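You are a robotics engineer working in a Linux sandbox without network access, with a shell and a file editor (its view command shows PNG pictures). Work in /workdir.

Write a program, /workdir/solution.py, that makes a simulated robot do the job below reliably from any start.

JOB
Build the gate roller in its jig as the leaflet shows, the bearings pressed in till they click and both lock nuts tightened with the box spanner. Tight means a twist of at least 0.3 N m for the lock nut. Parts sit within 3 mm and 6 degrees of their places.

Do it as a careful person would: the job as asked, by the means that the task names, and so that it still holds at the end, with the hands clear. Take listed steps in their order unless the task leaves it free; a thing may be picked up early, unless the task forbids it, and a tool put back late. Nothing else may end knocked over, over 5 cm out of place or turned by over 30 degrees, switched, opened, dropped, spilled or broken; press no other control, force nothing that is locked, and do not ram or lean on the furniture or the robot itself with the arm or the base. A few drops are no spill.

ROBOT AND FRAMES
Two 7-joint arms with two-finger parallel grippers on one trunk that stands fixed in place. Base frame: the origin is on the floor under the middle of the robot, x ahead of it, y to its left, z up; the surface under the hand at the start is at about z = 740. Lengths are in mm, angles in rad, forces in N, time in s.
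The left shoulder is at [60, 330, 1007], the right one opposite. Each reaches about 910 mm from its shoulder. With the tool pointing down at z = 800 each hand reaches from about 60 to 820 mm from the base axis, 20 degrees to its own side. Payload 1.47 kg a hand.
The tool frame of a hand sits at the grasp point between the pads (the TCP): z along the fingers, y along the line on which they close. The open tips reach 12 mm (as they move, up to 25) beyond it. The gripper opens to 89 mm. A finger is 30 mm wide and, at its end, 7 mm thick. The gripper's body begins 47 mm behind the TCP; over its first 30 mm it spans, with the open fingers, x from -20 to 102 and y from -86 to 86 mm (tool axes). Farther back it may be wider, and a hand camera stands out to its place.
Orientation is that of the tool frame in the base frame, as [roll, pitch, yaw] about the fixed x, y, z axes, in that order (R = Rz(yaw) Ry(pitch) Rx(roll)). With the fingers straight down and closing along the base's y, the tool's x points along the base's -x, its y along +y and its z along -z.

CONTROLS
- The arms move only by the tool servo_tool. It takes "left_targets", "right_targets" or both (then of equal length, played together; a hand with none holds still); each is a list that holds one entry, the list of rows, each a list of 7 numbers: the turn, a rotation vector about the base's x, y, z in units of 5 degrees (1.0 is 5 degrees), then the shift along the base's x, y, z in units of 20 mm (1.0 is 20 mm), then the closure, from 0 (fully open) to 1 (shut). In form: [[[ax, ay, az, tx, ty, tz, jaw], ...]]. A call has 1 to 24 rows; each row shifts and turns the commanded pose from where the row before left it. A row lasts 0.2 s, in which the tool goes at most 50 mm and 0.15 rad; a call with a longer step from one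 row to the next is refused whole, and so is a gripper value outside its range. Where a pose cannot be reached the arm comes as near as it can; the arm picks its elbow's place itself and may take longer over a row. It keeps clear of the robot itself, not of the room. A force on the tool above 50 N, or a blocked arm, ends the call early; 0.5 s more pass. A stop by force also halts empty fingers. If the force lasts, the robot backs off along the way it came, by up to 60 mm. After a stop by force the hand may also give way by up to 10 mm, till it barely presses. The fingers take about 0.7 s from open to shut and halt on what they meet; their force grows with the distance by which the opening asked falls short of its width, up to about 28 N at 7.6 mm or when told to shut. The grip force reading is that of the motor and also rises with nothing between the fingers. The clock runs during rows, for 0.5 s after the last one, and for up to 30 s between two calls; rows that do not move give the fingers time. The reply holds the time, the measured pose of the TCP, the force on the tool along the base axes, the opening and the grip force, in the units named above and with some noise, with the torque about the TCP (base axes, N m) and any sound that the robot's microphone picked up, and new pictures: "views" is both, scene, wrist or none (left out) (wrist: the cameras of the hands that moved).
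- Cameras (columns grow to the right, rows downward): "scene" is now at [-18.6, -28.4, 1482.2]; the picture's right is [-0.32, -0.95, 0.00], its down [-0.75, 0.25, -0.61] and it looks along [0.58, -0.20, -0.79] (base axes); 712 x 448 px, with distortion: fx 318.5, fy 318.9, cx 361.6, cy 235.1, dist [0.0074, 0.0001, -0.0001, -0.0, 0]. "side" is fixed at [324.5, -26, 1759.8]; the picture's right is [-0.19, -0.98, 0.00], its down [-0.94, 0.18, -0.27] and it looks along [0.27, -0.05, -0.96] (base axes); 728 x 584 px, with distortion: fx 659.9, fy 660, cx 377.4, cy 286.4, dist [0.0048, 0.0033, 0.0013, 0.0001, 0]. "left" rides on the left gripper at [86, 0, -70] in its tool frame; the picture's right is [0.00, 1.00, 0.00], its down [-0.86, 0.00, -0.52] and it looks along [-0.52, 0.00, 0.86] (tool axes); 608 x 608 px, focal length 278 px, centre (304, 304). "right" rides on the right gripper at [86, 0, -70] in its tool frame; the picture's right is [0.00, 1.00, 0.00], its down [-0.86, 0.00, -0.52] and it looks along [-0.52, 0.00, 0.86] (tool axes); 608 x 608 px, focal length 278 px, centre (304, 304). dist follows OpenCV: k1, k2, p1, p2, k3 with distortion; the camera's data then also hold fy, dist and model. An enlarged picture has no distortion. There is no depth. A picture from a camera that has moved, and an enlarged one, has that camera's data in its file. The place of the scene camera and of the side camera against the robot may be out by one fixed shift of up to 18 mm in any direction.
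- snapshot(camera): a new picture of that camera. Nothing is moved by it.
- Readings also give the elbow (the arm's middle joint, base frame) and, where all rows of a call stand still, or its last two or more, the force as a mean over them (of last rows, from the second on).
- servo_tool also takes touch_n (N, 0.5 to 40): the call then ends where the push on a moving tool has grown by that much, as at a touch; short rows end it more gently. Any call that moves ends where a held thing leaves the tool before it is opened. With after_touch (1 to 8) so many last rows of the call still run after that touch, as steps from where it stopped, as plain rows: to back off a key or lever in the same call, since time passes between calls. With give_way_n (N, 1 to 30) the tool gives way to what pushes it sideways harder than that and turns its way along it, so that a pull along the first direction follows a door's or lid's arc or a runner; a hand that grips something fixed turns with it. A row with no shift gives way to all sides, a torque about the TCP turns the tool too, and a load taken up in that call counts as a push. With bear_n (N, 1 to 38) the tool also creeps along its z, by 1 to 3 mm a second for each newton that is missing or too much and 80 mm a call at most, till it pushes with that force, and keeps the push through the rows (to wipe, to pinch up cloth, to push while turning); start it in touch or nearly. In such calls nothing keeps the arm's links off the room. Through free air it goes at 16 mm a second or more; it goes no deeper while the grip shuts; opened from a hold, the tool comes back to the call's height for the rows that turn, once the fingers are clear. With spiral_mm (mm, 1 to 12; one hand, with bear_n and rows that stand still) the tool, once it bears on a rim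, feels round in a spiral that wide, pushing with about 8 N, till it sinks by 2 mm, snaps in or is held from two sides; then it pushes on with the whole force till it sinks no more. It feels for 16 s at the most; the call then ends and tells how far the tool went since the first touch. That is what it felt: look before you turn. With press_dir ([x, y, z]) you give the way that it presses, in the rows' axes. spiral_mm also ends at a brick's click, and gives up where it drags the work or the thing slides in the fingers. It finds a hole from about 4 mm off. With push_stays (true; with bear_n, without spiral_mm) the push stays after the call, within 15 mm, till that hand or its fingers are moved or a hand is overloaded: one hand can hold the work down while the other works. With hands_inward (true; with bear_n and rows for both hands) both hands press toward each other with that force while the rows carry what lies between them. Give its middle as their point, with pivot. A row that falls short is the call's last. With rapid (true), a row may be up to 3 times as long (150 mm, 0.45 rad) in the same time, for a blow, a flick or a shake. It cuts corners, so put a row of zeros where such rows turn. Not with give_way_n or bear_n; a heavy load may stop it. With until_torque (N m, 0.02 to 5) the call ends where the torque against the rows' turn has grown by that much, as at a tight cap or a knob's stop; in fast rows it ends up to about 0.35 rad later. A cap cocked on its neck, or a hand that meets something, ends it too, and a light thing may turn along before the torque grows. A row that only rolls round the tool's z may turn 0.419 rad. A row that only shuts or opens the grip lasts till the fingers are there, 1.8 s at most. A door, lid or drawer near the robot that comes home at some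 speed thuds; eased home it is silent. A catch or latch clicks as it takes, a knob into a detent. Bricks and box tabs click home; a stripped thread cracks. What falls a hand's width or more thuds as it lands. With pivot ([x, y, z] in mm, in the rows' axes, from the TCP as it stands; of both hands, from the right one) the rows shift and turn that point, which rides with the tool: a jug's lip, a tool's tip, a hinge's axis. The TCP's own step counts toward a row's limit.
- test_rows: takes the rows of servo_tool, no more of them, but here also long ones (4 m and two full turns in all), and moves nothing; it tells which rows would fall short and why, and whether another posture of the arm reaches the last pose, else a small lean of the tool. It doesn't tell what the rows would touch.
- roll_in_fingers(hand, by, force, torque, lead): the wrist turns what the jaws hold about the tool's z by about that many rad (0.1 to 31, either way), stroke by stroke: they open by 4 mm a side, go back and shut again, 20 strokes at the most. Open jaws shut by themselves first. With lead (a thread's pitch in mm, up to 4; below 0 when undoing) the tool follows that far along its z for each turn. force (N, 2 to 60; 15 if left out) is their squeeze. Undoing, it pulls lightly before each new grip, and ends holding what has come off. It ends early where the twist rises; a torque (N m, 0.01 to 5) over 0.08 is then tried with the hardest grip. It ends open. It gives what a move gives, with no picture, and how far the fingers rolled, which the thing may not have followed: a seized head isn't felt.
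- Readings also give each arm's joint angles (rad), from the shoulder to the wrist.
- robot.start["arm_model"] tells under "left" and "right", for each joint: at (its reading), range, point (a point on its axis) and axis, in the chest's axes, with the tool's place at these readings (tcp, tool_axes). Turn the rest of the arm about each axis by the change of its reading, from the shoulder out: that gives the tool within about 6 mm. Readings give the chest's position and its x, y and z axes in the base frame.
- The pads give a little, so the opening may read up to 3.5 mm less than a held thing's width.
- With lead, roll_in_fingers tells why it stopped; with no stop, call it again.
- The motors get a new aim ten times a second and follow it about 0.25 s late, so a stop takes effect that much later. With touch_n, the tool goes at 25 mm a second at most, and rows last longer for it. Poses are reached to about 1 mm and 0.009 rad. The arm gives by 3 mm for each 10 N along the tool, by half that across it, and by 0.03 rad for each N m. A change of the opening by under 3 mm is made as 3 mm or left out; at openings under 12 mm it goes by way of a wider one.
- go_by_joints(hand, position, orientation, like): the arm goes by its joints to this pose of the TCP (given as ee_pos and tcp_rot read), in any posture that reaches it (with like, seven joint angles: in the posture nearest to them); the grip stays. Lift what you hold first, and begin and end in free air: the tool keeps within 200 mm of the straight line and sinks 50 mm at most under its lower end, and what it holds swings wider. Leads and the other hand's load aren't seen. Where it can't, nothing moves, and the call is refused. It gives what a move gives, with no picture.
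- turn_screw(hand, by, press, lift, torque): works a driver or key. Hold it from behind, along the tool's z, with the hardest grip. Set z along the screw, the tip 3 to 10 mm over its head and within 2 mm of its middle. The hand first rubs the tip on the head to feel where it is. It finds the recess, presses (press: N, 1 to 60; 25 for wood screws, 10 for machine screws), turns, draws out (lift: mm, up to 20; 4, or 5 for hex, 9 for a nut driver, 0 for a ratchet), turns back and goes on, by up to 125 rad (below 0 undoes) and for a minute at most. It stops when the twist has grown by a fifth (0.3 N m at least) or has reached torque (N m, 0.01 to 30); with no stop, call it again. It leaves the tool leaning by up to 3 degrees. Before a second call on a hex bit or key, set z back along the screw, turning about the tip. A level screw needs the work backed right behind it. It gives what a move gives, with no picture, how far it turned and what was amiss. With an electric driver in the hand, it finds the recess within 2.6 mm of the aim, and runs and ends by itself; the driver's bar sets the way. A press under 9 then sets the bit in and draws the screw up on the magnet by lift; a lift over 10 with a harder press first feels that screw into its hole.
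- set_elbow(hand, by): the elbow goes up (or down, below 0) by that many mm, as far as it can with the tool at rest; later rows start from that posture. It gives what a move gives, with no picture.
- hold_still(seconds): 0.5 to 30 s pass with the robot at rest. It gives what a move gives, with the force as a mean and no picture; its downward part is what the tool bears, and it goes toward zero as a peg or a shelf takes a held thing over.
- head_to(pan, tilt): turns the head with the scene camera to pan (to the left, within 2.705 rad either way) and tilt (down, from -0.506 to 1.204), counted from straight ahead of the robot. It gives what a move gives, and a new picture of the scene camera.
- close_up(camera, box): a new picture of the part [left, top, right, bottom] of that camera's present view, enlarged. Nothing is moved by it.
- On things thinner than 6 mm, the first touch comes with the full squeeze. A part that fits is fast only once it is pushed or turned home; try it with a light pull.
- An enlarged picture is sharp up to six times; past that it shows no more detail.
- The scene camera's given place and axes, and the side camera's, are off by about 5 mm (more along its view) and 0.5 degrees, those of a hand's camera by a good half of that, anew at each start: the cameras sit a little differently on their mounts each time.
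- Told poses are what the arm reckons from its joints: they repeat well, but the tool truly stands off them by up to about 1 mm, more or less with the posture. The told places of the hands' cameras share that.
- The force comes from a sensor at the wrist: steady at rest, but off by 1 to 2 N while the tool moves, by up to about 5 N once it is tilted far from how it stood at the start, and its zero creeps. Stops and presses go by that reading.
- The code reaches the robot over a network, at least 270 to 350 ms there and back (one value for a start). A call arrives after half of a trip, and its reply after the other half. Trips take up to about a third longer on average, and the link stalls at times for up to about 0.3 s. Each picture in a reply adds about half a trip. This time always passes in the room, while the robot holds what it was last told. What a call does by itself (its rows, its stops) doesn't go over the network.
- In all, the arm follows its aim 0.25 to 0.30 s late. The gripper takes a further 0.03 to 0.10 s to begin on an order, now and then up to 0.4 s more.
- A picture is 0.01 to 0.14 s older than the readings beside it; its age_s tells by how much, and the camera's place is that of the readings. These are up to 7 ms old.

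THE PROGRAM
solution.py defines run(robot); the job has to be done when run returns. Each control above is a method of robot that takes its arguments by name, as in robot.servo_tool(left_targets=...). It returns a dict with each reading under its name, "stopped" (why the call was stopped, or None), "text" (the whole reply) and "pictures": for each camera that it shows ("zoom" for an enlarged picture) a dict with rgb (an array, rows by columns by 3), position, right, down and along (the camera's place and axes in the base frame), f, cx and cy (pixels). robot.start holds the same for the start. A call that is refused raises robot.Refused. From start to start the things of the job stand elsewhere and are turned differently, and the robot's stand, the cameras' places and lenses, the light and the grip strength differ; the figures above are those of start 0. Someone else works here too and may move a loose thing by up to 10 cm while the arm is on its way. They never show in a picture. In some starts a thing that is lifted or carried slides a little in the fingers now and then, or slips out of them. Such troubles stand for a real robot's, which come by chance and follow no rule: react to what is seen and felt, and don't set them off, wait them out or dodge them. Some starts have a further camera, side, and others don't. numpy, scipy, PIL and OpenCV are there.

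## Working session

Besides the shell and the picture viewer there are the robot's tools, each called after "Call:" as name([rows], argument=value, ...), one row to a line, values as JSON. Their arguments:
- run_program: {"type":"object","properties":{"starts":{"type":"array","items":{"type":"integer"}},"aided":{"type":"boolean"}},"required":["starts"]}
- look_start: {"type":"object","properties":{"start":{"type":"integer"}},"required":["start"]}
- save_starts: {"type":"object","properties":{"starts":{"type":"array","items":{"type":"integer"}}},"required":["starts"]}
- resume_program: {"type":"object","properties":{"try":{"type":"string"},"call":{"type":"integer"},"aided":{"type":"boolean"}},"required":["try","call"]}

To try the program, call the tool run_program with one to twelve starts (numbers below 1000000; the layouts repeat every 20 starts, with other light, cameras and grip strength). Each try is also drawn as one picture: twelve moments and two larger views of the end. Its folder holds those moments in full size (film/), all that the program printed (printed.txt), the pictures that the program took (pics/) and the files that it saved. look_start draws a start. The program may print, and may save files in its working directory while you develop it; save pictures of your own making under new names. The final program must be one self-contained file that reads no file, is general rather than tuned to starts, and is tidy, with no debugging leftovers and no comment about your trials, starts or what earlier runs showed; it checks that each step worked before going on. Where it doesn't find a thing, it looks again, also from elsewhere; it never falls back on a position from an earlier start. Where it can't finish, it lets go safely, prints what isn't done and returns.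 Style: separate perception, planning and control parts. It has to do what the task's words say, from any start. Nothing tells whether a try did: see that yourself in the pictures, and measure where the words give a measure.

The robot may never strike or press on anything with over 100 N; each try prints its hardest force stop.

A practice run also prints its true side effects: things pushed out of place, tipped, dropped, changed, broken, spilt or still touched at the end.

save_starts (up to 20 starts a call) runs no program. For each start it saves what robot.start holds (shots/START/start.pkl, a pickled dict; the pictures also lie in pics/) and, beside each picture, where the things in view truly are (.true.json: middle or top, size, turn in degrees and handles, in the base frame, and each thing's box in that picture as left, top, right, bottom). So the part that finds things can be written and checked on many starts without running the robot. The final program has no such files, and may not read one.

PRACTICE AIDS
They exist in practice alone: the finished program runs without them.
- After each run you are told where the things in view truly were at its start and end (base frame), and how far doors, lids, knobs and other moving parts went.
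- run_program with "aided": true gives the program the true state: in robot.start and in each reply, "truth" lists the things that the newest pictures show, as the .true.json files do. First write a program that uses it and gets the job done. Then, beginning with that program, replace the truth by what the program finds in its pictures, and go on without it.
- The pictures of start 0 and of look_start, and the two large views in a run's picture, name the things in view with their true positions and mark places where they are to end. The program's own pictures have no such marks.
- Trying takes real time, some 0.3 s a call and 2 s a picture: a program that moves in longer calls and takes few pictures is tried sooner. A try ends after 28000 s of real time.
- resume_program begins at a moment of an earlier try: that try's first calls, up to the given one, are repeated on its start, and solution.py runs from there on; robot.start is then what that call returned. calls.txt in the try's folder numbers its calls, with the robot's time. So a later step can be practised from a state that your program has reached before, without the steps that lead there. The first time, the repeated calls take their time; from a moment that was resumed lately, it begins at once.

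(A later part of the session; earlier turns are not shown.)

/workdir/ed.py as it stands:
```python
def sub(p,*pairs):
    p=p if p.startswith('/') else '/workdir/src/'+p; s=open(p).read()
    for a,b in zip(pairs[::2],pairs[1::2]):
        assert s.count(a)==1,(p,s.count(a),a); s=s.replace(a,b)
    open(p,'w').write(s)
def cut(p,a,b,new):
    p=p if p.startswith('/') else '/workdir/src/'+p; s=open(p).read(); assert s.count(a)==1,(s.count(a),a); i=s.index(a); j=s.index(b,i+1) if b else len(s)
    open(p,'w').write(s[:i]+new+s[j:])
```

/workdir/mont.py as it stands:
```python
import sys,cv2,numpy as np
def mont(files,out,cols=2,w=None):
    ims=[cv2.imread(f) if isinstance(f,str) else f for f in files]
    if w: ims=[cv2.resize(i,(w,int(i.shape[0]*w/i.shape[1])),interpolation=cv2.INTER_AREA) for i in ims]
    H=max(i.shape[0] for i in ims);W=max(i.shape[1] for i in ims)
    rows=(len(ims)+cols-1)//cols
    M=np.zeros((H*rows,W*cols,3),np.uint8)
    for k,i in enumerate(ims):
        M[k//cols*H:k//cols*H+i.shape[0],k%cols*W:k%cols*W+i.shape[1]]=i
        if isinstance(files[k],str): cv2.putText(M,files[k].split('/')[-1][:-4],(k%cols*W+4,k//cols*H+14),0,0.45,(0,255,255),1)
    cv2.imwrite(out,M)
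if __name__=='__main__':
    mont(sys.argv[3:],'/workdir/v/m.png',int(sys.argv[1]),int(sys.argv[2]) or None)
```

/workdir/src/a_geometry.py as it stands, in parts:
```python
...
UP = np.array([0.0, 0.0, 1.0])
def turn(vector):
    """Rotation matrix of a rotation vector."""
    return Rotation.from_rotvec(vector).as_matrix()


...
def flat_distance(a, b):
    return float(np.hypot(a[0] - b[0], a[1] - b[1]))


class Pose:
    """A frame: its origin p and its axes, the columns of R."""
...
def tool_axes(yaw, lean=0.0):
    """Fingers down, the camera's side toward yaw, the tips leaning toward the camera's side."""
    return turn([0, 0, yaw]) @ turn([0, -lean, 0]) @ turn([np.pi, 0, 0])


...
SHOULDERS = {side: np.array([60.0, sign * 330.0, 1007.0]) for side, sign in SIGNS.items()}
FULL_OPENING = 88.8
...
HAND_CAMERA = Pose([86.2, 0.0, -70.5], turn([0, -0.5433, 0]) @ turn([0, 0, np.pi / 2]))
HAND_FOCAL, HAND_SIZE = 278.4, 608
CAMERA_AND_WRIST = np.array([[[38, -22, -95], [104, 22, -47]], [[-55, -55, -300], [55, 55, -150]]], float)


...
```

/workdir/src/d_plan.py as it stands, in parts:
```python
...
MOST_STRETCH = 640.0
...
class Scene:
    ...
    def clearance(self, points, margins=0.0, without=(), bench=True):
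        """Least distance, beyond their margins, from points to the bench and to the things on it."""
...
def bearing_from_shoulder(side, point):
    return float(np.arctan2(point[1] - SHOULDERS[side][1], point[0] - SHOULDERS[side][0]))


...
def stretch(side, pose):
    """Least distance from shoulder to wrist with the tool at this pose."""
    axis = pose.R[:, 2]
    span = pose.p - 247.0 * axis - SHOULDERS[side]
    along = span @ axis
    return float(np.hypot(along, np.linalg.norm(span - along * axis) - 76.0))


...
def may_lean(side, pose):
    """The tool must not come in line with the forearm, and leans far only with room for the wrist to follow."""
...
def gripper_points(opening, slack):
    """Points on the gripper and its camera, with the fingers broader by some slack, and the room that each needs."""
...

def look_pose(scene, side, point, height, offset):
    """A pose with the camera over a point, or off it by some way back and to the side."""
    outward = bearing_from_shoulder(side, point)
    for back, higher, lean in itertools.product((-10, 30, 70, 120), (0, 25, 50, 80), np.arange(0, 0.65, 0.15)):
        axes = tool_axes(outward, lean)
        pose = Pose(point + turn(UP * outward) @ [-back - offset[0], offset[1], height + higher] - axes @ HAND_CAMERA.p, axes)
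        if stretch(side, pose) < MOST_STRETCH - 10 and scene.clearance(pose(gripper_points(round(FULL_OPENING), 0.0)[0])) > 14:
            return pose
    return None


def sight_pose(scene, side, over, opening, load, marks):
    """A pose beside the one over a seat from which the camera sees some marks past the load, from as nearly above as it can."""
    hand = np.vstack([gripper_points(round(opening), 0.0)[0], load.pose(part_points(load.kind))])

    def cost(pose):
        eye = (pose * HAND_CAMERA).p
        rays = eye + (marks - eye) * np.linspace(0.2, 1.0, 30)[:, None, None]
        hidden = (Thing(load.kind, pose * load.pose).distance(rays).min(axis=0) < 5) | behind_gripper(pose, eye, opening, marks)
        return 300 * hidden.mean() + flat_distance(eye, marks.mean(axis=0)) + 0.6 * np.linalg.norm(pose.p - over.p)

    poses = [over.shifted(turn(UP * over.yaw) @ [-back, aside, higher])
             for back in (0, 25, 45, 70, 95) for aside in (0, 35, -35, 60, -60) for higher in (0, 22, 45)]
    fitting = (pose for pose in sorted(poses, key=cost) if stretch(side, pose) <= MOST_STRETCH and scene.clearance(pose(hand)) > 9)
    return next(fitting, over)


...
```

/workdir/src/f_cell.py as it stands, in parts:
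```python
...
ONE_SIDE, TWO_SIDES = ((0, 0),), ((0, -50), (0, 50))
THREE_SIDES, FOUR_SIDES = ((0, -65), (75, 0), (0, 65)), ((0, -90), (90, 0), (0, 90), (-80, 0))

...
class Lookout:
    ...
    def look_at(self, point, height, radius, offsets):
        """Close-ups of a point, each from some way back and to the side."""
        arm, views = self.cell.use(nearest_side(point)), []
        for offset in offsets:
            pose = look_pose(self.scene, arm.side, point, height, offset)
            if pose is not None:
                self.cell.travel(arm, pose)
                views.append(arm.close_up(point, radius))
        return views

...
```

Call:
run_program(starts=[9,107,205,206], aided=true)

```text
start 9: the program ran to its end; ended at 1665 s after 691 calls; force stops 0; side effects: none; picture: runs/021_start9/film.png
truly, at the start (base frame, mm): axle plate middle [703.0, 27.0, 766.0], turned 109.0 degrees; stem block middle [438.0, 180.0, 754.0], turned 114.0 degrees; cover plate middle [685.0, 242.0, 766.0], turned -93.0 degrees; grooved wheel middle [749.0, 57.0, 749.0], turned 175.0 degrees; brass spacer middle [562.0, 140.0, 744.0], turned -171.0 degrees; brass spacer middle [741.0, -135.0, 744.0], turned -113.0 degrees; grooved wheel middle [598.0, -297.0, 749.0], turned -146.0 degrees; brass spacer middle [439.0, -13.0, 744.0], turned -170.0 degrees; brass spacer middle [466.0, 42.0, 744.0], turned 141.0 degrees; ball bearing middle [695.0, -325.0, 744.0], turned 162.0 degrees; lock nut middle [720.0, -200.0, 764.0], turned -90.0 degrees; ball bearing middle [401.0, -243.0, 744.0], turned -156.0 degrees; lock nut middle [720.0, -250.0, 764.0], turned -90.0 degrees; box spanner middle [550.0, 390.0, 808.0], turned 0.0 degrees
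truly, at the end (base frame, mm): axle plate middle [703.0, 27.0, 766.0], turned 109.0 degrees; stem block middle [449.0, 172.0, 754.0], turned -23.0 degrees; cover plate middle [685.0, 242.0, 766.0], turned -93.0 degrees; grooved wheel middle [404.0, -128.0, 749.0], turned -98.0 degrees; brass spacer middle [562.0, 140.0, 744.0], turned -171.0 degrees; brass spacer middle [400.0, 73.0, 744.0], turned -61.0 degrees; grooved wheel middle [598.0, -297.0, 749.0], turned -146.0 degrees; brass spacer middle [439.0, -13.0, 744.0], turned -170.0 degrees; brass spacer middle [466.0, 42.0, 744.0], turned 141.0 degrees; ball bearing middle [695.0, -325.0, 744.0], turned 162.0 degrees; lock nut middle [720.0, -200.0, 764.0], turned -90.0 degrees; ball bearing middle [608.0, 132.0, 744.0], turned -132.0 degrees; lock nut middle [475.0, -87.0, 744.0], turned 149.0 degrees; box spanner middle [489.0, -9.0, 751.0], turned -30.0 degrees
Setback: no box spanner is to be found
Setback: no box spanner is to be found
Setback: no box spanner is to be found
Setback: no box spanner is to be found
Setback: no box spanner is to be found
Setback: no box spanner is to be found
Setback: something is in the way at the lock nut
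Setback: something is in the way at the lock nut
Setback: something is in the way at the lock nut
Setback: something is in the way at the lock nut
Setback: something is in the way at the lock nut
Setback: something is in the way at the lock nut

start 107: the program ran to its end; ended at 1040 s after 459 calls; force stops 0; side effects: none; picture: runs/021_start107/film.png
truly, at the start (base frame, mm): axle plate middle [545.0, 248.0, 776.0], turned -19.0 degrees; stem block middle [466.0, 56.0, 754.0], turned 91.0 degrees; cover plate middle [700.0, 188.0, 766.0], turned -93.0 degrees; grooved wheel middle [397.0, -32.0, 749.0], turned -107.0 degrees; brass spacer middle [537.0, -206.0, 744.0], turned -156.0 degrees; brass spacer middle [741.0, -120.0, 744.0], turned 158.0 degrees; grooved wheel middle [686.0, -50.0, 749.0], turned -106.0 degrees; brass spacer middle [419.0, -352.0, 744.0], turned -103.0 degrees; brass spacer middle [471.0, -328.0, 744.0], turned -140.0 degrees; ball bearing middle [563.0, -479.0, 744.0], turned 88.0 degrees; lock nut middle [720.0, -250.0, 764.0], turned -90.0 degrees; ball bearing middle [775.0, -425.0, 744.0], turned -133.0 degrees; lock nut middle [720.0, -300.0, 764.0], turned -90.0 degrees; box spanner middle [550.0, 340.0, 808.0], turned 0.0 degrees
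truly, at the end (base frame, mm): axle plate middle [545.0, 245.0, 776.0], turned -21.0 degrees; stem block middle [395.0, -182.0, 754.0], turned -12.0 degrees; cover plate middle [700.0, 188.0, 766.0], turned -93.0 degrees; grooved wheel middle [425.0, -50.0, 749.0], turned 74.0 degrees; brass spacer middle [447.0, 51.0, 744.0], turned -28.0 degrees; brass spacer middle [741.0, -120.0, 744.0], turned 158.0 degrees; grooved wheel middle [686.0, -50.0, 749.0], turned -106.0 degrees; brass spacer middle [419.0, -352.0, 744.0], turned -103.0 degrees; brass spacer middle [471.0, -328.0, 744.0], turned -140.0 degrees; ball bearing middle [398.0, 123.0, 744.0], turned 92.0 degrees; lock nut middle [398.0, 24.0, 744.0], turned 86.0 degrees; ball bearing middle [775.0, -425.0, 744.0], turned -133.0 degrees; lock nut middle [720.0, -300.0, 764.0], turned -90.0 degrees; box spanner middle [501.0, 124.0, 796.0], turned -159.0 degrees

start 205: the program ran to its end; ended at 801 s after 331 calls; force stops 1, the hardest at 50 N; side effects: none; picture: runs/021_start205/film.png
truly, at the start (base frame, mm): axle plate middle [697.0, 104.0, 775.0], turned 27.0 degrees; stem block middle [474.0, 272.0, 754.0], turned -59.0 degrees; cover plate middle [710.0, 338.0, 766.0], turned -90.0 degrees; grooved wheel middle [414.0, 52.0, 749.0], turned 142.0 degrees; brass spacer middle [491.0, -276.0, 744.0], turned 40.0 degrees; brass spacer middle [685.0, -5.0, 744.0], turned -105.0 degrees; grooved wheel middle [595.0, -235.0, 749.0], turned -50.0 degrees; brass spacer middle [636.0, -313.0, 744.0], turned 173.0 degrees; brass spacer middle [760.0, -24.0, 744.0], turned -135.0 degrees; ball bearing middle [839.0, -224.0, 744.0], turned 39.0 degrees; lock nut middle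 [720.0, -100.0, 764.0], turned -90.0 degrees; ball bearing middle [586.0, -68.0, 744.0], turned -120.0 degrees; lock nut middle [707.0, -134.0, 756.0], turned -88.0 degrees
truly, at the end (base frame, mm): 
Setback: the right arm was stopped: stopped in row 3 (right hand): the force on the tool passed its limit at 50 N (the readings are from after the stop); the commanded pose is now the measured one

start 206: the program ran to its end; ended at 1355 s after 535 calls; force stops 0; side effects: none; picture: runs/021_start206/film.png
truly, at the start (base frame, mm): axle plate middle [476.0, 119.0, 768.0], turned -115.0 degrees; stem block middle [384.0, 286.0, 754.0], turned 140.0 degrees; cover plate middle [677.0, 341.0, 766.0], turned -85.0 degrees; grooved wheel middle [438.0, -36.0, 749.0], turned -33.0 degrees; brass spacer middle [600.0, -198.0, 744.0], turned -11.0 degrees; brass spacer middle [792.0, 115.0, 744.0], turned -106.0 degrees; grooved wheel middle [709.0, 100.0, 749.0], turned -14.0 degrees; brass spacer middle [610.0, -256.0, 744.0], turned -32.0 degrees; brass spacer middle [693.0, -278.0, 744.0], turned 15.0 degrees; ball bearing middle [797.0, 38.0, 744.0], turned 152.0 degrees; lock nut middle [720.0, -100.0, 764.0], turned -90.0 degrees; ball bearing middle [650.0, -54.0, 744.0], turned 120.0 degrees; lock nut middle [720.0, -150.0, 764.0], turned -90.0 degrees; box spanner middle [550.0, 490.0, 808.0], turned 0.0 degrees
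truly, at the end (base frame, mm): 
Setback: the left arm was stopped: stopped in row 18 (left hand): the held thing left the tool; the commanded pose is now the measured one
Setback: the left arm does not reach [ 411. -190.  820.]
Setback: no box spanner is to be found
Setback: no box spanner is to be found
Setback: no box spanner is to be found
Setback: there is no way to take the grooved wheel
Setback: there is no way to take the grooved wheel
Setback: there is no way to take the grooved wheel
Setback: there is no way to take the grooved wheel
Setback: there is no way to take the grooved wheel
Setback: there is no way to take the grooved wheel
```

```bash
cd /workdir && for r in runs/021_*; do echo $r; grep -E "====|SETBACK" $r/log.txt | grep -v RIGHTING | cut -c1-130 | awk '{k=$0; sub(/^\[[^]]*\]/,"",k); if(k!=p) print; p=k}' | head -50; done; sed -n '/TRIAL box/,/no box/p' runs/021_start9/log.txt | cut -c1-260 | head -40
```

```text
runs/021_start107
[c31 v13] ==== TRIAL lock nut
[c86 v28] ==== OK <lock nut [396.74 150.5  749.9 ] y38.8 t0.4 s0.93>
[c86 v28] ==== TRIAL stem block
[c139 v41] ==== OK <stem block [ 397.41 -168.38  766.13] y-11.7 t0.2 s0.88>
[c139 v41] ==== TRIAL brass spacer
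[c188 v54] ==== OK <brass spacer [446.69  51.55 748.87] y0.0 t0.0 s0.96>
[c188 v54] ==== TRIAL box spanner
[c241 v69] ==== OK <box spanner [499.88 123.87 843.44] y20.7 t0.1 s0.88>
[c241 v69] ==== TRIAL grooved wheel
[c332 v90] ==== OK <grooved wheel [424.46 -51.09 757.66] y0.0 t0.6 s0.87>
[c332 v90] ==== TRIAL lock nut
[c408 v112] ==== OK <lock nut [397.84  24.06 749.69] y56.1 t0.2 s0.92>
[c408 v112] ==== TRIAL ball bearing
[c459 v124] ==== OK <ball bearing [397.87 123.32 749.01] y0.0 t0.0 s0.92>
runs/021_start205
[c31 v13] ==== TRIAL ball bearing
[c84 v27] ==== OK <ball bearing [471.82 -72.82 748.98] y105.0 t0.5 s0.77>
[c84 v27] ==== TRIAL brass spacer
[c144 v42] ==== OK <brass spacer [397.92 149.19 748.35] y137.5 t0.7 s0.69>
[c144 v42] ==== TRIAL lock nut
[c158 v45] ==== FAILED the right arm was stopped: stopped in row 12 (right hand): the arm was blocked (forearm on something outsid
[c164 v45] ==== TRIAL stem block
[c175 v47] ==== FAILED the left hand has met something
[c181 v47] ==== TRIAL box spanner
[c233 v62] ==== OK <box spanner [ 525.32 -149.6   843.83] y155.4 t0.1 s0.86>
[c233 v62] ==== TRIAL grooved wheel
[c307 v91] ==== OK <grooved wheel [ 595.96 -235.04  758.51] y-0.0 t0.6 s0.86>
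[c307 v91] ==== TRIAL lock nut
[c322 v94] ==== FAILED the right arm was stopped: stopped in row 24 (right hand): the arm was blocked (forearm on something outsid
[c325 v94] SETBACK the right arm was stopped: stopped in row 3 (right hand): the force on the tool passed its limit at 50 N (the r
runs/021_start206
[c31 v13] ==== TRIAL ball bearing
[c74 v24] SETBACK the left arm was stopped: stopped in row 18 (left hand): the held thing left the tool; the commanded pose is now
[c96 v29] ==== OK <ball bearing [ 524.67 -100.74  749.28] y0.0 t0.6 s0.91>
[c96 v29] ==== TRIAL stem block
[c107 v31] ==== FAILED the left hand has met something
[c115 v31] SETBACK the left arm does not reach [ 411. -190.  820.]
[c116 v31] ==== TRIAL brass spacer
[c128 v33] ==== FAILED the left hand has met something
[c135 v33] ==== TRIAL box spanner
[c218 v68] SETBACK no box spanner is to be found
[c380 v134] ==== OK <box spanner [400.55  21.63 844.39] y92.2 t0.1 s0.85>
[c380 v134] ==== TRIAL lock nut
[c403 v139] ==== OK <lock nut [ 550.3  -219.48  748.92] y33.9 t1.2 s0.90>
[c403 v139] ==== TRIAL lock nut
[c466 v158] ==== OK <lock nut [383.58 174.45 750.02] y71.6 t0.6 s0.78>
[c466 v158] ==== TRIAL grooved wheel
[c498 v168] SETBACK there is no way to take the grooved wheel
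[c534 v183] ==== FAILED it did not work in several attempts
runs/021_start9
[c31 v13] ==== TRIAL box spanner
[c115 v48] SETBACK no box spanner is to be found
[c365 v163] ==== FAILED it did not work in several attempts
[c366 v163] ==== TRIAL lock nut
[c443 v186] SETBACK something is in the way at the lock nut
[c508 v206] ==== FAILED it did not work in several attempts
[c509 v206] ==== TRIAL stem block
[c566 v219] ==== OK <stem block [453.81 186.87 767.19] y-20.5 t0.1 s0.94>
[c566 v219] ==== TRIAL brass spacer
[c624 v232] ==== OK <brass spacer [399.74  73.53 749.01] y0.0 t0.4 s0.95>
[c624 v232] ==== TRIAL grooved wheel
[c640 v234] ==== FAILED the left hand has met something
[c647 v234] ==== TRIAL ball bearing
[c679 v242] ==== OK <ball bearing [607.01 132.05 748.84] y0.0 t0.0 s0.92>
[c679 v242] ==== TRIAL lock nut
[c690 v246] ==== FAILED something is in the way at the lock nut
[c31 v13] ==== TRIAL box spanner
[c36 v15] inspect <box spanner [550.66 390.02 856.  ] y0.0 t0.0 s1.00> <box spanner [549.17 389.86 855.79] y-0.0 t0.1 s0.80>
[c39 v16] hover 0.55 [ 0.77 -0.14 -0.  ]
[c40 v16] down [ 0.08 -0.32  0.64]
[c41 v16] shut 17.6 [0.  0.4 0.2]
[c49 v16] ==== RIGHTING
[c53 v18] inspect <box spanner [439.8  -19.83 843.  ] y0.0 t0.0 s1.00> None
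[c61 v22] new []
[c61 v22] spots [array([412.3 , -54.83, 765.  ])]
[c67 v25] search <box spanner [430.21 -40.51 820.93] y51.7 t17.1 s0.27> 0.34
[c97 v39] new [<axle plate [685. 243. 760.] y87.3 t0.0 s0.98>, <axle plate [697.  27. 760.] y108.7 t0.0 s0.90>, <ball bearing [ 400.  -242.4  749. ] y0.0 t0.0 s0.93>, <ball bearing [ 694.4 -324.   749. ] y0.0 t0.0 s0.81>, <grooved wheel [747.52  58.24 758.  ] 
[c97 v39] spots [array([415., -50., 765.]), array([ 407.5, -237.5,  765. ]), array([ 695., -320.,  765.])]
[c103 v42] search <box spanner [432.66 -37.49 833.16] y93.0 t17.5 s0.27> 0.33
[c109 v45] search <box spanner [ 384.77 -246.56  825.87] y175.4 t11.2 s0.33> 0.09
[c115 v48] search <box spanner [ 692.76 -304.02  824.46] y-48.9 t14.6 s0.37> 0.08
[c115 v48] SETBACK no box spanner is to be found
```

```bash
cd /workdir && cat src/c_stray.py && cat dev/fits.py
```

```text
EDGE_WAYS = 8


@functools.lru_cache(maxsize=None)
def attitudes(kind, step=0.2):
    """Rotations that cover all the ways in which a kind of part may lie."""
    count, rotations = int(4 * np.pi / step ** 2), []
    for i in range(count // 2 if kind.is_reversible else count):
        rotations += [(2.39996 * i, np.arccos(1 - (2 * i + 1) / count), spin) for spin in np.arange(0, kind.whole_turn or step, step)]
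    return Rotation.from_euler("ZYZ", rotations).as_matrix().astype(np.float32)


def edge_layers(view, grid):
    """For each of some directions, how near each cell of a grid lies to an edge of the view that runs that way."""
    fine = Grid(grid.frame, grid.middle * grid.step, grid.step / 3)
    tones = fine.redraw(view, view.tones)
    dx, dy = cv2.Sobel(tones, -1, 1, 0) / 4, cv2.Sobel(tones, -1, 0, 1) / 4
    doubled = np.sum((dx + 1j * dy) ** 2, axis=2) * cv2.erode(fine.redraw(view, view.free_of_gripper), np.ones((5, 5)))
    crests = cv2.Canny((1000 * dx).astype(np.int16), (1000 * dy).astype(np.int16), 15, 15, L2gradient=True) > 0
    layers = []
    for way in np.arange(EDGE_WAYS) * 2 * np.pi / EDGE_WAYS:
        strength = crests * abs(doubled) / (abs(doubled) + 0.15 ** 2) * ramp(-np.cos(np.angle(doubled) - way), 0.4, 0.85)
        spread = cv2.GaussianBlur(cv2.dilate(strength.astype(np.float32), cv2.getStructuringElement(cv2.MORPH_ELLIPSE, (7, 7))), (0, 0), 1.5)
        layers.append(spread[::3, ::3])
    return layers


def attitude_scores(kind, view, centre, shifts, cell):
    """How well a view's edges and colours fit a part at each shift from a centre, attitude by attitude."""
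    eye = view.camera.p - centre
    frame = Pose(centre, Rotation.align_vectors([eye], [UP])[0].as_matrix())
    distance, flat = np.linalg.norm(eye), (frame.R[:, :2] / cell).astype(np.float32)
    places = np.round(shifts @ flat / (1 - shifts @ frame.R[:, 2:] / distance)).astype(int)
    span, reach = np.abs(places).max(), int(1.25 * kind.extent / cell)
    grid, slots = Grid(frame, (span + reach) * cell, cell), (places + span) @ [1, 2 * span + 1]
    layers = np.array([*edge_layers(view, grid), grid.redraw(view, view.cue_of(kind))])
    windows = np.lib.stride_tricks.sliding_window_view((100 * layers).astype(np.uint8), (2 * span + 1,) * 2, axis=(1, 2))
    edges = kind.all_edges.where(slice(None, None, 3))
    body = np.random.default_rng(0).choice(np.vstack([0.7 * solid.surface() + 0.3 * solid.centre for solid in kind.solids]), 30)
    for rotation in attitudes(kind):
        shown = edges.shown_to(kind.middle + eye @ rotation)
        points, tangents = (np.vstack([edges.points[shown], body]) - kind.middle) @ rotation.T, edges.tangents[shown] @ rotation.T @ flat
        cells = np.clip(np.round(points @ flat / (1 - points @ frame.R[:, 2:] / distance)).astype(int) + reach, 0, 2 * reach)
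        ways = np.full(len(points), EDGE_WAYS)
        ways[:len(tangents)] = np.round(np.arctan2(tangents[:, 1], tangents[:, 0]) * EDGE_WAYS / np.pi) % EDGE_WAYS
        total = windows[ways, cells[:, 1], cells[:, 0]].sum(axis=0, dtype=np.uint16)
        yield (total / (len(cells) + 8)).take(slots)


def colour_contrast(thing, view):
    """How much more of its own colours a view shows inside a thing's outline than round it."""
    inside = np.zeros(view.rgb.shape[:2], np.uint8)
    for solid in thing.kind.solids:
        cv2.fillConvexPoly(inside, cv2.convexHull(view.project(thing.pose(solid.surface())).astype(np.int32)), 1)
    away = cv2.distanceTransform(1 - inside, cv2.DIST_L2, 3) / view.scale(thing.pose.p)
    cue, around = view.cue_of(thing.kind), ((away > 1) & (away < 6)).astype(np.uint8)
    return cv2.mean(cue, inside & view.free_of_gripper)[0] - cv2.mean(cue, around & view.free_of_gripper)[0]


def search_range(kind):
    """How far a part's middle may lie from the spot where its colour shows."""
    return 12 + 0.4 * kind.extent + np.linalg.norm(kind.solids[0].centre - kind.middle)


def search_pose(kind, views, near):
    """The pose of a part that close-ups from several sides show near a point, however it lies; or None."""
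    cell, half, depth = kind.extent / 16, search_range(kind), max(28.0, 0.6 * kind.extent)
    across, heights = np.arange(-half, half, cell), np.arange(max(-depth, BENCH_Z - near[2]), depth, 2 * cell)
    shifts = np.stack(np.meshgrid(across, across, heights), axis=-1).reshape(-1, 3)
    totals = map(sum, zip(*(attitude_scores(kind, view, near, shifts, cell) for view in views)))
    scores, places = zip(*((total.max(), near + shifts[total.argmax()]) for total in totals))
    guesses = []
    for i in np.argsort(scores)[:-400:-1]:
        guess = Pose(places[i], attitudes(kind)[i])
        if len(guesses) < 16 and not any(guess.is_near(other, 3 * cell, 0.3) for other in guesses):
            guesses.append(guess)
    edges, doubt = kind.all_edges.posed(Pose(-kind.middle)), (cell, cell, cell, 0.07, 0.07, 0.07 * (kind.period > 0))
    fits = sorted((fit_edges(views, edges, guess, doubt, starts=30) for guess in guesses), key=Fit.score)
    fit = best_fit(fit_edges(views, edges, each.pose, doubt) for each in fits[-3:])
    thing = Thing(kind, fit.pose * Pose(-kind.middle), fit.score())
    if kind.is_reversible and thing.pose.R[2, 2] < 0:
        thing.pose *= kind.turned_over
    contrast = np.mean([colour_contrast(thing, view) for view in views])
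    say('search', thing, contrast)
    return thing if thing.score > 0.4 and contrast > 0.12 and thing.score + contrast > 0.72 else None


def find_spots(kind, views, fixtures, middle, half):
    """Points on the bench, or higher up over the jig, where a kind's colours show in a patch of about a part's size."""
    def patches(grid):
        cue = np.max([cue_map(views, colour, grid, fixtures.get(LEAFLET)) for colour in kind.colours], axis=0)
        return cv2.GaussianBlur(cue, (0, 0), 7 / grid.step) * (cv2.GaussianBlur(cue, (0, 0), 55 / grid.step) < 0.25)

    grids = [Grid(Pose([*middle, BENCH_Z + height]), np.add(half, 100), 2.5) for height in (min(kind.extent, 25), 40, 66)]
    levels = np.array([patches(grid) for grid in grids])
    levels[1:] *= fixtures[JIG].distance(grids[0].point(np.dstack(np.meshgrid(*map(np.arange, grids[0].size))))) < 5
    strength, spots = levels.max(axis=0), []
    strength *= strength == cv2.dilate(strength, np.ones((3, 3)))
    while strength.max() > 0.18:
        cell = cv2.minMaxLoc(strength)[3]
        spots.append(grids[levels[:, cell[1], cell[0]].argmax()].point(cell))
        cv2.circle(strength, cell, int(1.3 * search_range(kind) / grids[0].step), 0, -1)
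    return [spot for spot in spots if np.all(np.abs(spot[:2] - middle) < half)]


def accounts_for(things, kind, spot):
    """Whether one of some things may be what shows a kind's colours at a spot."""
    column = spot + np.outer(np.arange(-30, 31, 6), UP)
    return any(thing.distance(column).min() < 8 for thing in things if thing.kind not in BOARDS and set(thing.kind.colours) & set(kind.colours))
import sys; sys.path.insert(0,'/workdir/dev')
from ld import *
KINDS={k.name:k for k in globals().values() if isinstance(k,Kind)}
def fits(run):
    out=[]
    with open(rundir(run)+'/fits.pkl','rb') as f:
        while True:
            try: out.append(pickle.load(f))
            except EOFError: return out
def vis(v,t,im=None,col=(0,255,255)):
    e=t.kind.edges if t.is_upright else t.kind.all_edges; e=e.where(e.shown_to(t.pose.inverse()(v.camera.p))&~behind_gripper(v.tool,v.camera.p,v.opening,t.pose(e.points))); return draw(v,e,t.pose,im,col)
if __name__=='__main__':
    run=sys.argv[1]; ns=[int(a) for a in sys.argv[2].split(',')]; V=views(run,set(ns)); F=fits(run); ims=[]
    for n in ns:
        im=np.clip(V[n].rgb*1.4,0,255).astype(np.uint8)
        for name,a,k,r in F:
            if r is not None and any((isinstance(x,list) and ('V',n) in x) or (isinstance(x,tuple) and x[0]=='V' and x[1]==n) for x in a): im=vis(V[n],Thing(KINDS[r[1]],Pose(r[2],r[3])),im)
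        ims.append(im)
    show(ims,min(len(ims),int(sys.argv[3]) if len(sys.argv)>3 else 3),int(sys.argv[4]) if len(sys.argv)>4 else 450)
```

```bash
cd /workdir; python3 dev/fits.py runs/021_start9 19,20,22,23,24,25 3 400; f(){ grep -B$3 -m1 "^\[c$2 " runs/021_start$1/log.txt | cut -c1-330; grep -E "^\[c$2 " runs/021_start$1/log.txt | tail -1| cut -c1-250;  awk -v n=$2 '$1>=n-2 && $1<=n+1' runs/021_start$1/joints.txt; echo; }; f 205 158 1; f 205 175 1; f 205 322 0; f 206 107 0; f 206 128 0; f 9 640 0
```

```text
[c155 v45] shut 16.8 [ 0.6 -0.5  0. ]
[c158 v45]   > servo_tool {} stopped in row 12 (right hand): the arm was blocked (forearm on something outside) {'the right forearm leant on something, up to 14 N': '', 'stops so far': 1} <[ 569.  -316.6  780.2] y78.4 t67.9> [ 0.1 -0.4 -0.7] [0.11 0.   0.01] 16.8
[c158 v45] ==== FAILED the right arm was stopped: stopped in row 12 (right hand): the arm was blocked (forearm on something outside); the commanded pose is now the measured one
156 r servo [ 0.23  1.12 -0.17  0.79  0.53  1.43  1.04] <[ 710.8 -138.2  807. ] y-58.7 t23.2> [ 340.9 -273.8 1087.1]
157 r servo [-0.74  0.53  0.86  2.29  0.59 -0.   -1.32] <[ 609.  -266.7  804.4] y38.9 t35.0> [ 217.9 -419.9 1242.9]
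158 r servo [-1.34  1.2   1.06  2.03  0.24  0.74 -2.06] <[ 569.  -316.6  780.2] y78.4 t67.9> [ 168.9 -594.1 1090.2]
159 r servo [-1.38  1.14  1.11  2.06  0.26  0.76 -2.02] <[ 568.3 -317.   809.5] y77.9 t67.9> [ 159.1 -592.1 1106.9]

[c174 v47]   > servo_tool {'touch_n': 11} None {'stops so far': 1} <[491.3 272.7 807.2] y-59.8 t22.7> [-0.3 -0.4 -2.4] [ 0.04 -0.06 -0.03] 51.2
[c175 v47]   > servo_tool {} None {'stops so far': 1} <[503.2 185.7 785.3] y-56.4 t69.8> [-5.5  0.  13.8] [-0.02 -0.47  0.01] 51.2
[c175 v47] ==== FAILED the left hand has met something
173 l servo [ 0.41  0.39 -0.16  2.11 -0.27  0.95 -0.61] <[491.  272.9 781.6] y-59.8 t22.7> [ 208.9  274.9 1259. ]
174 l servo [ 0.41  0.34 -0.16  2.1  -0.27  1.02 -0.62] <[491.3 272.7 807.2] y-59.8 t22.7> [ 196.1  280.  1267. ]
175 l servo [-0.12  0.39  0.08  2.53  2.09  1.08 -2.98] <[503.2 185.7 785.3] y-56.4 t69.8> [ 218.9  345.  1258. ]
176 l servo [-0.11  0.29  0.08  2.57  2.06  1.02 -2.88] <[501.4 186.5 807.9] y-53.4 t68.4> [ 193.  340. 1273.]

[c322 v94]   > servo_tool {} stopped in row 24 (right hand): the arm was blocked (forearm on something outside) {'the right forearm leant on something, up to 23 N': '', 'stops so far': 2} <[ 577.5 -316.7  780.3] y82.7 t65.9> [ 0.4 -0.1 -0.8] [0.11 0.01 0.05] 16.8
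[c322 v94] ==== FAILED the right arm was stopped: stopped in row 24 (right hand): the arm was blocked (forearm on something outside); the commanded pose is now the measured one
320 r servo [ 0.55  0.81 -0.38  1.45  0.81  0.77  1.84] <[ 717.8 -106.4  810.3] y-119.1 t22.5> [ 281.  -217.9 1173. ]
321 r servo [ 0.54  0.42 -0.34  2.14 -0.01  0.2   0.35] <[ 638.5 -224.9  822.7] y-5.4 t24.5> [ 210.8 -261.1 1254. ]
322 r servo [-1.3   1.24  1.08  1.93  0.1   0.83 -1.97] <[ 577.5 -316.7  780.3] y82.7 t65.9> [ 181.  -592.2 1078.9]
323 r servo [-1.33  1.19  1.12  1.96  0.12  0.85 -1.93] <[ 577.2 -314.8  809.5] y82.4 t66.0> [ 173.9 -590.9 1095. ]

[c107 v31] ==== FAILED the left hand has met something
[c107 v31] ==== FAILED the left hand has met something
105 l servo [-0.1   0.02  0.08  2.54  0.38  0.89  0.56] <[380.3 282.3 802.3] y50.0 t22.7> [ 118.9  332.  1299.1]
106 l servo [ 0.25 -0.06  0.29  2.62  0.34  0.35 -0.72] <[417.5 114.8 834.2] y-54.4 t15.1> [  87.9  306.8 1302. ]
107 l servo [ 0.17  0.5   0.04  2.26  1.46  1.19 -2.74] <[435.3  40.3 796.7] y-102.4 t68.4> [ 243.   296.  1239.9]
108 l servo [ 0.17  0.42  0.04  2.29  1.44  1.2  -2.68] <[432.3  42.1 822.1] y-100.0 t68.8> [ 225.1  299.8 1253.1]

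[c128 v33] ==== FAILED the left hand has met something
[c128 v33] ==== FAILED the left hand has met something
126 l servo [ 0.53  1.11 -0.54  1.04  0.91  0.86  2.17] <[793.5 112.8 796.1] y135.2 t22.9> [ 316.9  209.1 1096.9]
127 l servo [ 1.27  0.9  -1.02  2.2   0.03  0.04  1.2 ] <[636.7 250.2 795.4] y36.2 t45.0> [ 176.2  107.9 1168. ]
128 l servo [ 0.56  0.95 -0.43  2.48  0.17 -1.36  0.4 ] <[582.6 299.7 786.7] y0.9 t69.5> [ 297.   206.9 1138.1]
129 l servo [ 0.57  0.85 -0.45  2.53  0.14 -1.31  0.39] <[582.4 299.3 809. ] y2.2 t68.8> [ 283.9  214.  1164. ]

[c640 v234] ==== FAILED the left hand has met something
[c640 v234] ==== FAILED the left hand has met something
638 l servo [-0.24  0.48  0.59  2.11 -0.56  0.33  0.26] <[592.5 116.7 814.1] y-28.7 t19.6> [ 235.9  342.1 1246.9]
639 l servo [ 0.77  0.61  0.06  1.94 -0.88  1.51  2.68] <[456.9 167.7 807.3] y77.0 t64.4> [ 210.1  179.9 1215.8]
640 l servo [ 0.79  0.77  0.03  1.78 -0.76  1.64  2.74] <[445.5 173.1 788.3] y88.5 t68.9> [ 229.2  158.  1182. ]
641 l servo [ 0.79  0.7   0.03  1.81 -0.76  1.67  2.71] <[443.7 173.7 813.3] y87.4 t68.6> [ 220.1  166.  1196.9]
```

View /workdir/v/m.png

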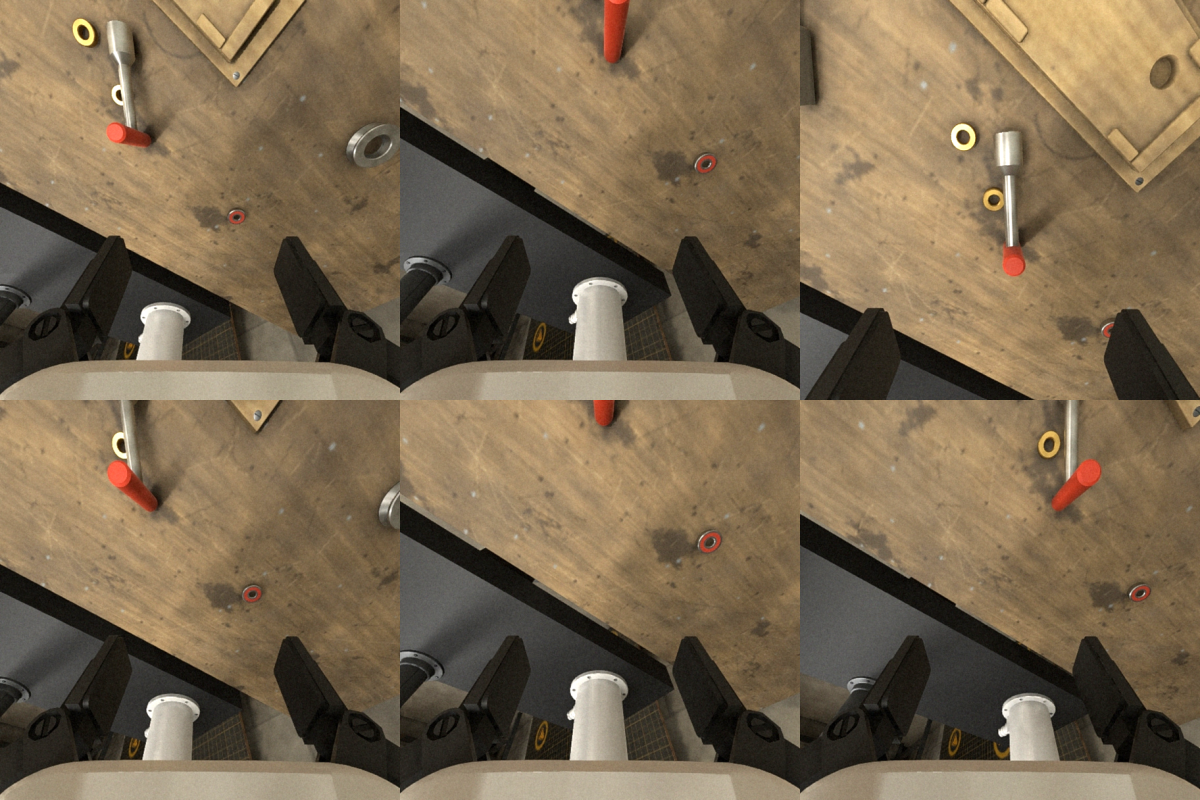

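```bash
cd /workdir; python3 - <<'EOF'
from ed import *
cut('d_plan.py','def look_pose(','def sight_pose(','''def look_pose(scene, side, point, height, radius, offset):
    """A pose from which the camera sees some radius round a point, from over it or from some way back and to the side."""
    def cost(choice):
        back, higher, lean = choice
        farthest = np.arctan2(back + offset[0] + min(radius, height / 2), height + higher) - lean
        return 600 * max(farthest - SIGHT_AHEAD, 0) + abs(back + 10) + 0.5 * higher + 20 * lean

    outward = bearing_from_shoulder(side, point)
    for back, higher, lean in sorted(itertools.product((-90, -50, -10, 30, 70, 120), (0, 25, 50, 80), np.arange(6) * 0.15), key=cost):
        axes = tool_axes(outward, lean)
        pose = Pose(point + turn(UP * outward) @ [-back - offset[0], offset[1], height + higher] - axes @ HAND_CAMERA.p, axes)
        if (stretch(side, pose) < MOST_STRETCH - 10 and may_lean(side, pose) and flat_distance(pose.p, SHOULDERS[side]) > 220
                and scene.clearance(pose(gripper_points(round(FULL_OPENING), 0.0)[0])) > 14):
            return pose
    return None


''')
sub('a_geometry.py','HAND_FOCAL, HAND_SIZE = 278.4, 608\n','HAND_FOCAL, HAND_SIZE = 278.4, 608\nSIGHT_AHEAD = 0.28\n')
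sub('f_cell.py','look_pose(self.scene, arm.side, point, height, offset)','look_pose(self.scene, arm.side, point, height, radius, offset)',
 'THREE_SIDES, FOUR_SIDES = ((0, -65), (75, 0), (0, 65)), ((0, -90), (90, 0), (0, 90), (-80, 0))','THREE_SIDES, FOUR_SIDES = ((0, -65), (-75, 0), (0, 65)), ((0, -90), (60, 0), (0, 90), (-90, 0))')
EOF
sed -n '/^\[c107 /,/^\[c116 /p' runs/021_start206/log.txt | cut -c1-300; awk '$1>=108 && $1<=116' runs/021_start206/joints.txt; echo;  sed -n '/^\[c366 /,/^\[c470 /p' runs/021_start9/log.txt | cut -c1-220 | tail -32; echo; sed -n '/TRIAL grooved/,/no way/p' runs/021_start206/log.txt | cut -c1-220
```

```text
[c107 v31] ==== FAILED the left hand has met something
[c108 v31] aside <[ 400.64 -175.52  776.29] y-56.1 t22.8> <stem block [-5.91  0.19 12.34] y-89.9 t157.2 s1.00>
[c110 v31]   > servo_tool {'touch_n': 5} stopped in row 13 (left hand): the force on the tool changed by as much as was asked  <[ 400.8 -176.   777.6] y-55.8 t22.9> [-0.2 -0.1 -2. ] [ 0.01 -0.06  0.  ] 23.9
[c110 v31] set [ 0.16 -0.48  1.31]
[c113 v31]   > servo_tool {} None {'left hand out of reach, approached as far as the arm can': 'row 5 (row 5: the arm is stretched; short by 7.0 mm and 0.0 rad)'} <[ 406.2 -184.6  806. ] y-56.0 t22.9> [-0.4  0.3 -0.5] [ 0.03 -0.08  0.  ] 35.6
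[c114 v31]   > servo_tool {} None {'left hand out of reach, approached as far as the arm can': 'row 1 (row 1: the arm is stretched; short by 5.0 mm and 0.0 rad)'} <[ 406.2 -185.1  809.7] y-56.0 t22.7> [-0.4  0.1 -0.5] [ 0.04 -0.07  0.  ] 35.6
[c115 v31]   > servo_tool {} None {'left hand out of reach, approached as far as the arm can': 'row 1 (row 1: the arm is stretched; short by 5.0 mm and 0.0 rad)'} <[ 406.1 -184.9  812. ] y-56.0 t22.7> [-0.2  0.  -0.3] [ 0.04 -0.06  0.01] 35.6
[c115 v31] SETBACK the left arm does not reach [ 411. -190.  820.]
[c116 v31] ==== TRIAL brass spacer
108 l servo [ 0.17  0.42  0.04  2.29  1.44  1.2  -2.68] <[432.3  42.1 822.1] y-100.0 t68.8> [ 225.1  299.8 1253.1]
109 l servo [ 1.06  1.12 -0.19  0.78  0.16  1.64 -0.06] <[ 400.6 -176.5  795.9] y-55.9 t22.6> [ 208.9   86.  1089.1]
110 l servo [ 1.06  1.15 -0.19  0.78  0.16  1.62 -0.06] <[ 400.8 -176.   777.6] y-55.8 t22.9> [ 211.    84.1 1080.1]
111 l servo [ 1.06  1.15 -0.19  0.78  0.16  1.62 -0.06] <[ 400.8 -176.   777.7] y-55.8 t22.9> [ 211.    84.1 1080.1]
112 l servo [ 1.06  1.15 -0.19  0.78  0.16  1.62 -0.06] <[ 401.  -175.9  778.4] y-55.8 t22.9> [ 211.    84.1 1080.1]
113 l servo [ 1.02  1.29 -0.17  0.43  0.15  1.82 -0.03] <[ 406.2 -184.6  806. ] y-56.0 t22.9> [ 224.1   83.1 1037. ]
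114 l servo [ 1.02  1.29 -0.17  0.43  0.15  1.83 -0.03] <[ 406.2 -185.1  809.7] y-56.0 t22.7> [ 223.1   82.9 1038. ]
115 l servo [ 1.01  1.29 -0.17  0.41  0.15  1.84 -0.03] <[ 406.1 -184.9  812. ] y-56.0 t22.7> [ 224.2   82.9 1037.9]
116 l servo [ 1.05  1.07 -0.19  0.74  0.15  1.74 -0.06] <[ 399.3 -173.3  841.6] y-56.0 t22.8> [ 208.    90.1 1101.8]

[c616 v231]   > servo_tool {'touch_n': 5} stopped in row 13 (right hand): the force on the tool changed by as much as was asked  <[401.   59.6 767.1] y96.4 t51.7> [0.4 0.3 2.3] [-0.26  0.01  0.03] 20.4
[c616 v231] set [ 0.65 -0.44 -0.14]
[c624 v232] inspect <brass spacer [400.39  76.73 753.53] y-84.3 t28.4 s1.00> <brass spacer [399.74  73.53 749.01] y0.0 t0.4 s0.95>
[c624 v232] ==== OK <brass spacer [399.74  73.53 749.01] y0.0 t0.4 s0.95>
[c624 v232] ==== TRIAL grooved wheel
[c627 v233] inspect <grooved wheel [747.52  57.12 758.  ] y0.0 t0.0 s0.94> <grooved wheel [748.55  56.09 758.07] y0.0 t0.7 s0.91>
[c630 v234] hover 0.6 [ 0.39  0.19 -0.  ]
[c635 v234] down [ 0.28 -0.3  -0.57]
[c636 v234] shut 55.6 [-0.1 -0.4 -0.1]
[c640 v234] ==== FAILED the left hand has met something
[c641 v234] aside <[ 399.75 -124.    767.14] y-53.2 t22.8> <grooved wheel [4.42 0.39 8.05] y-148.2 t157.2 s1.00>
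[c644 v234]   > servo_tool {'touch_n': 5} stopped in row 13 (left hand): the force on the tool changed by as much as was asked  <[ 400.4 -124.1  769.1] y-53.3 t22.8> [ 0.5  0.  -2. ] [0.04 0.06 0.03] 54.0
[c644 v234] set [ 0.65 -0.1   1.96]
[c647 v234] ==== TRIAL ball bearing
[c650 v235] inspect <ball bearing [ 399.2 -242.4  749. ] y0.0 t0.0 s0.94> <ball bearing [ 399.54 -242.29  748.87] y-0.0 t0.0 s0.91>
[c653 v236] hover 0.88 [-0.48 -0.34  0.  ]
[c658 v236] down [0.15 0.32 0.33]
[c659 v236] shut 29.6 [-0.5  0.5  0.5]
[c663 v236]   > servo_tool {'touch_n': 5} stopped in row 5 (right hand): the force on the tool changed by as much as was asked  <[543.2 128.9 776.4] y1.3 t68.0> [ 2.1 -1.   2.2] [0.05 0.29 0.11] 29.6
[c667 v236] ==== RIGHTING
[c669 v237] inspect <ball bearing [554.37 131.08 749.  ] y0.0 t0.0 s1.00> None
[c677 v241] new [<ball bearing [606.37 131.88 749.  ] y0.0 t0.0 s0.89>, <ball bearing [436.77 -34.52 749.  ] y0.0 t0.0 s0.46>]
[c679 v242] inspect <ball bearing [606.37 131.88 749.  ] y0.0 t0.0 s0.89> <ball bearing [607.01 132.05 748.84] y0.0 t0.0 s0.92>
[c679 v242] ==== OK <ball bearing [607.01 132.05 748.84] y0.0 t0.0 s0.92>
[c679 v242] ==== TRIAL lock nut
[c686 v245] search <lock nut [474.19 -86.4  738.14] y59.3 t179.5 s0.71> 0.39
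[c686 v245] inspect <lock nut [474.59 -86.28 737.91] y-120.0 t179.6 s0.66> <lock nut [474.19 -86.4  738.14] y59.3 t179.5 s0.71>
[c686 v245] handy <grip right w17 <[ -0.07  -0.12 -32.18] y60.0 t19.6> lean 2.8 c32.76 goal None>
[c689 v246] hover 0.77 [-0.42  0.21  0.  ]
[c690 v246]   > servo_tool {'touch_n': 5} stopped in row 9 (right hand): the force on the tool changed by as much as was asked  <[474.6 -86.1 783.5] y-0.6 t20.0> [-0.5 -0.1  1.1] [-0.06 -0.09  0.04] 26.5
[c690 v246] down [ 0.73  0.18 13.18]
[c690 v246] ==== FAILED something is in the way at the lock nut

[c466 v158] ==== TRIAL grooved wheel
[c468 v159] inspect <grooved wheel [709.44 101.92 758.  ] y0.0 t0.0 s0.95> <grooved wheel [709.04 100.19 758.17] y0.0 t0.4 s0.86>
[c471 v160] hover 0.8 [-0.11 -0.33  0.  ]
[c473 v160] down [ 0.37  0.46 -0.07]
[c474 v160] shut 54.0 [-1.7  0.3 -0.7]
[c478 v160]   > servo_tool {'touch_n': 5} stopped in row 3 (left hand): the force on the tool changed by as much as was asked  <[518.1  59.5 786.3] y-133.7 t68.0> [-0.8 -1.6  0.5] [ 0.19 -0.26  0.08] 54.0
[c482 v160] ==== RIGHTING
[c484 v161] inspect <grooved wheel [499.6  14.7 758. ] y0.0 t0.0 s1.00> None
[c492 v165] new [<stem block [503.2  50.7 767. ] y46.2 t0.0 s0.61>]
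[c492 v165] spots [array([502.1,  49.7, 765. ]), array([467.1,  77.2, 765. ]), array([404.6,  22.2, 765. ]), array([499.6, 167.2, 765. ])]
[c498 v168] search <grooved wheel [512.37  54.1  768.57] y112.5 t89.9 s0.77> 0.38
[c498 v168] handy None
[c498 v168] SETBACK there is no way to take the grooved wheel
```

```bash
cd /workdir && ls runs/021_start205/film | head -20; ls shots/5/pics shots/; python3 mont.py 3 520 shots/5/pics/*scene.png shots/9/pics/*scene.png shots/13/pics/*scene.png runs/021_start205/film/$(ls runs/021_start205/film | sed -n 6p) runs/021_start205/film/$(ls runs/021_start205/film | tail -1) shots/6/pics/*scene.png
```

```text
00_0s.png
01_25s.png
02_63s.png
03_106s.png
04_143s.png
05_177s.png
06_255s.png
07_319s.png
08_402s.png
09_506s.png
10_702s.png
11_801s.png
shots/:
0
1
10
11
12
13
14
15
16
17
18
19
2
3
4
5
6
7
8
9

shots/5/pics:
000_left.json
000_left.png
000_left.true.json
000_right.json
000_right.png
000_right.true.json
000_scene.json
000_scene.png
000_scene.true.json
000_side.json
000_side.png
000_side.true.json
```

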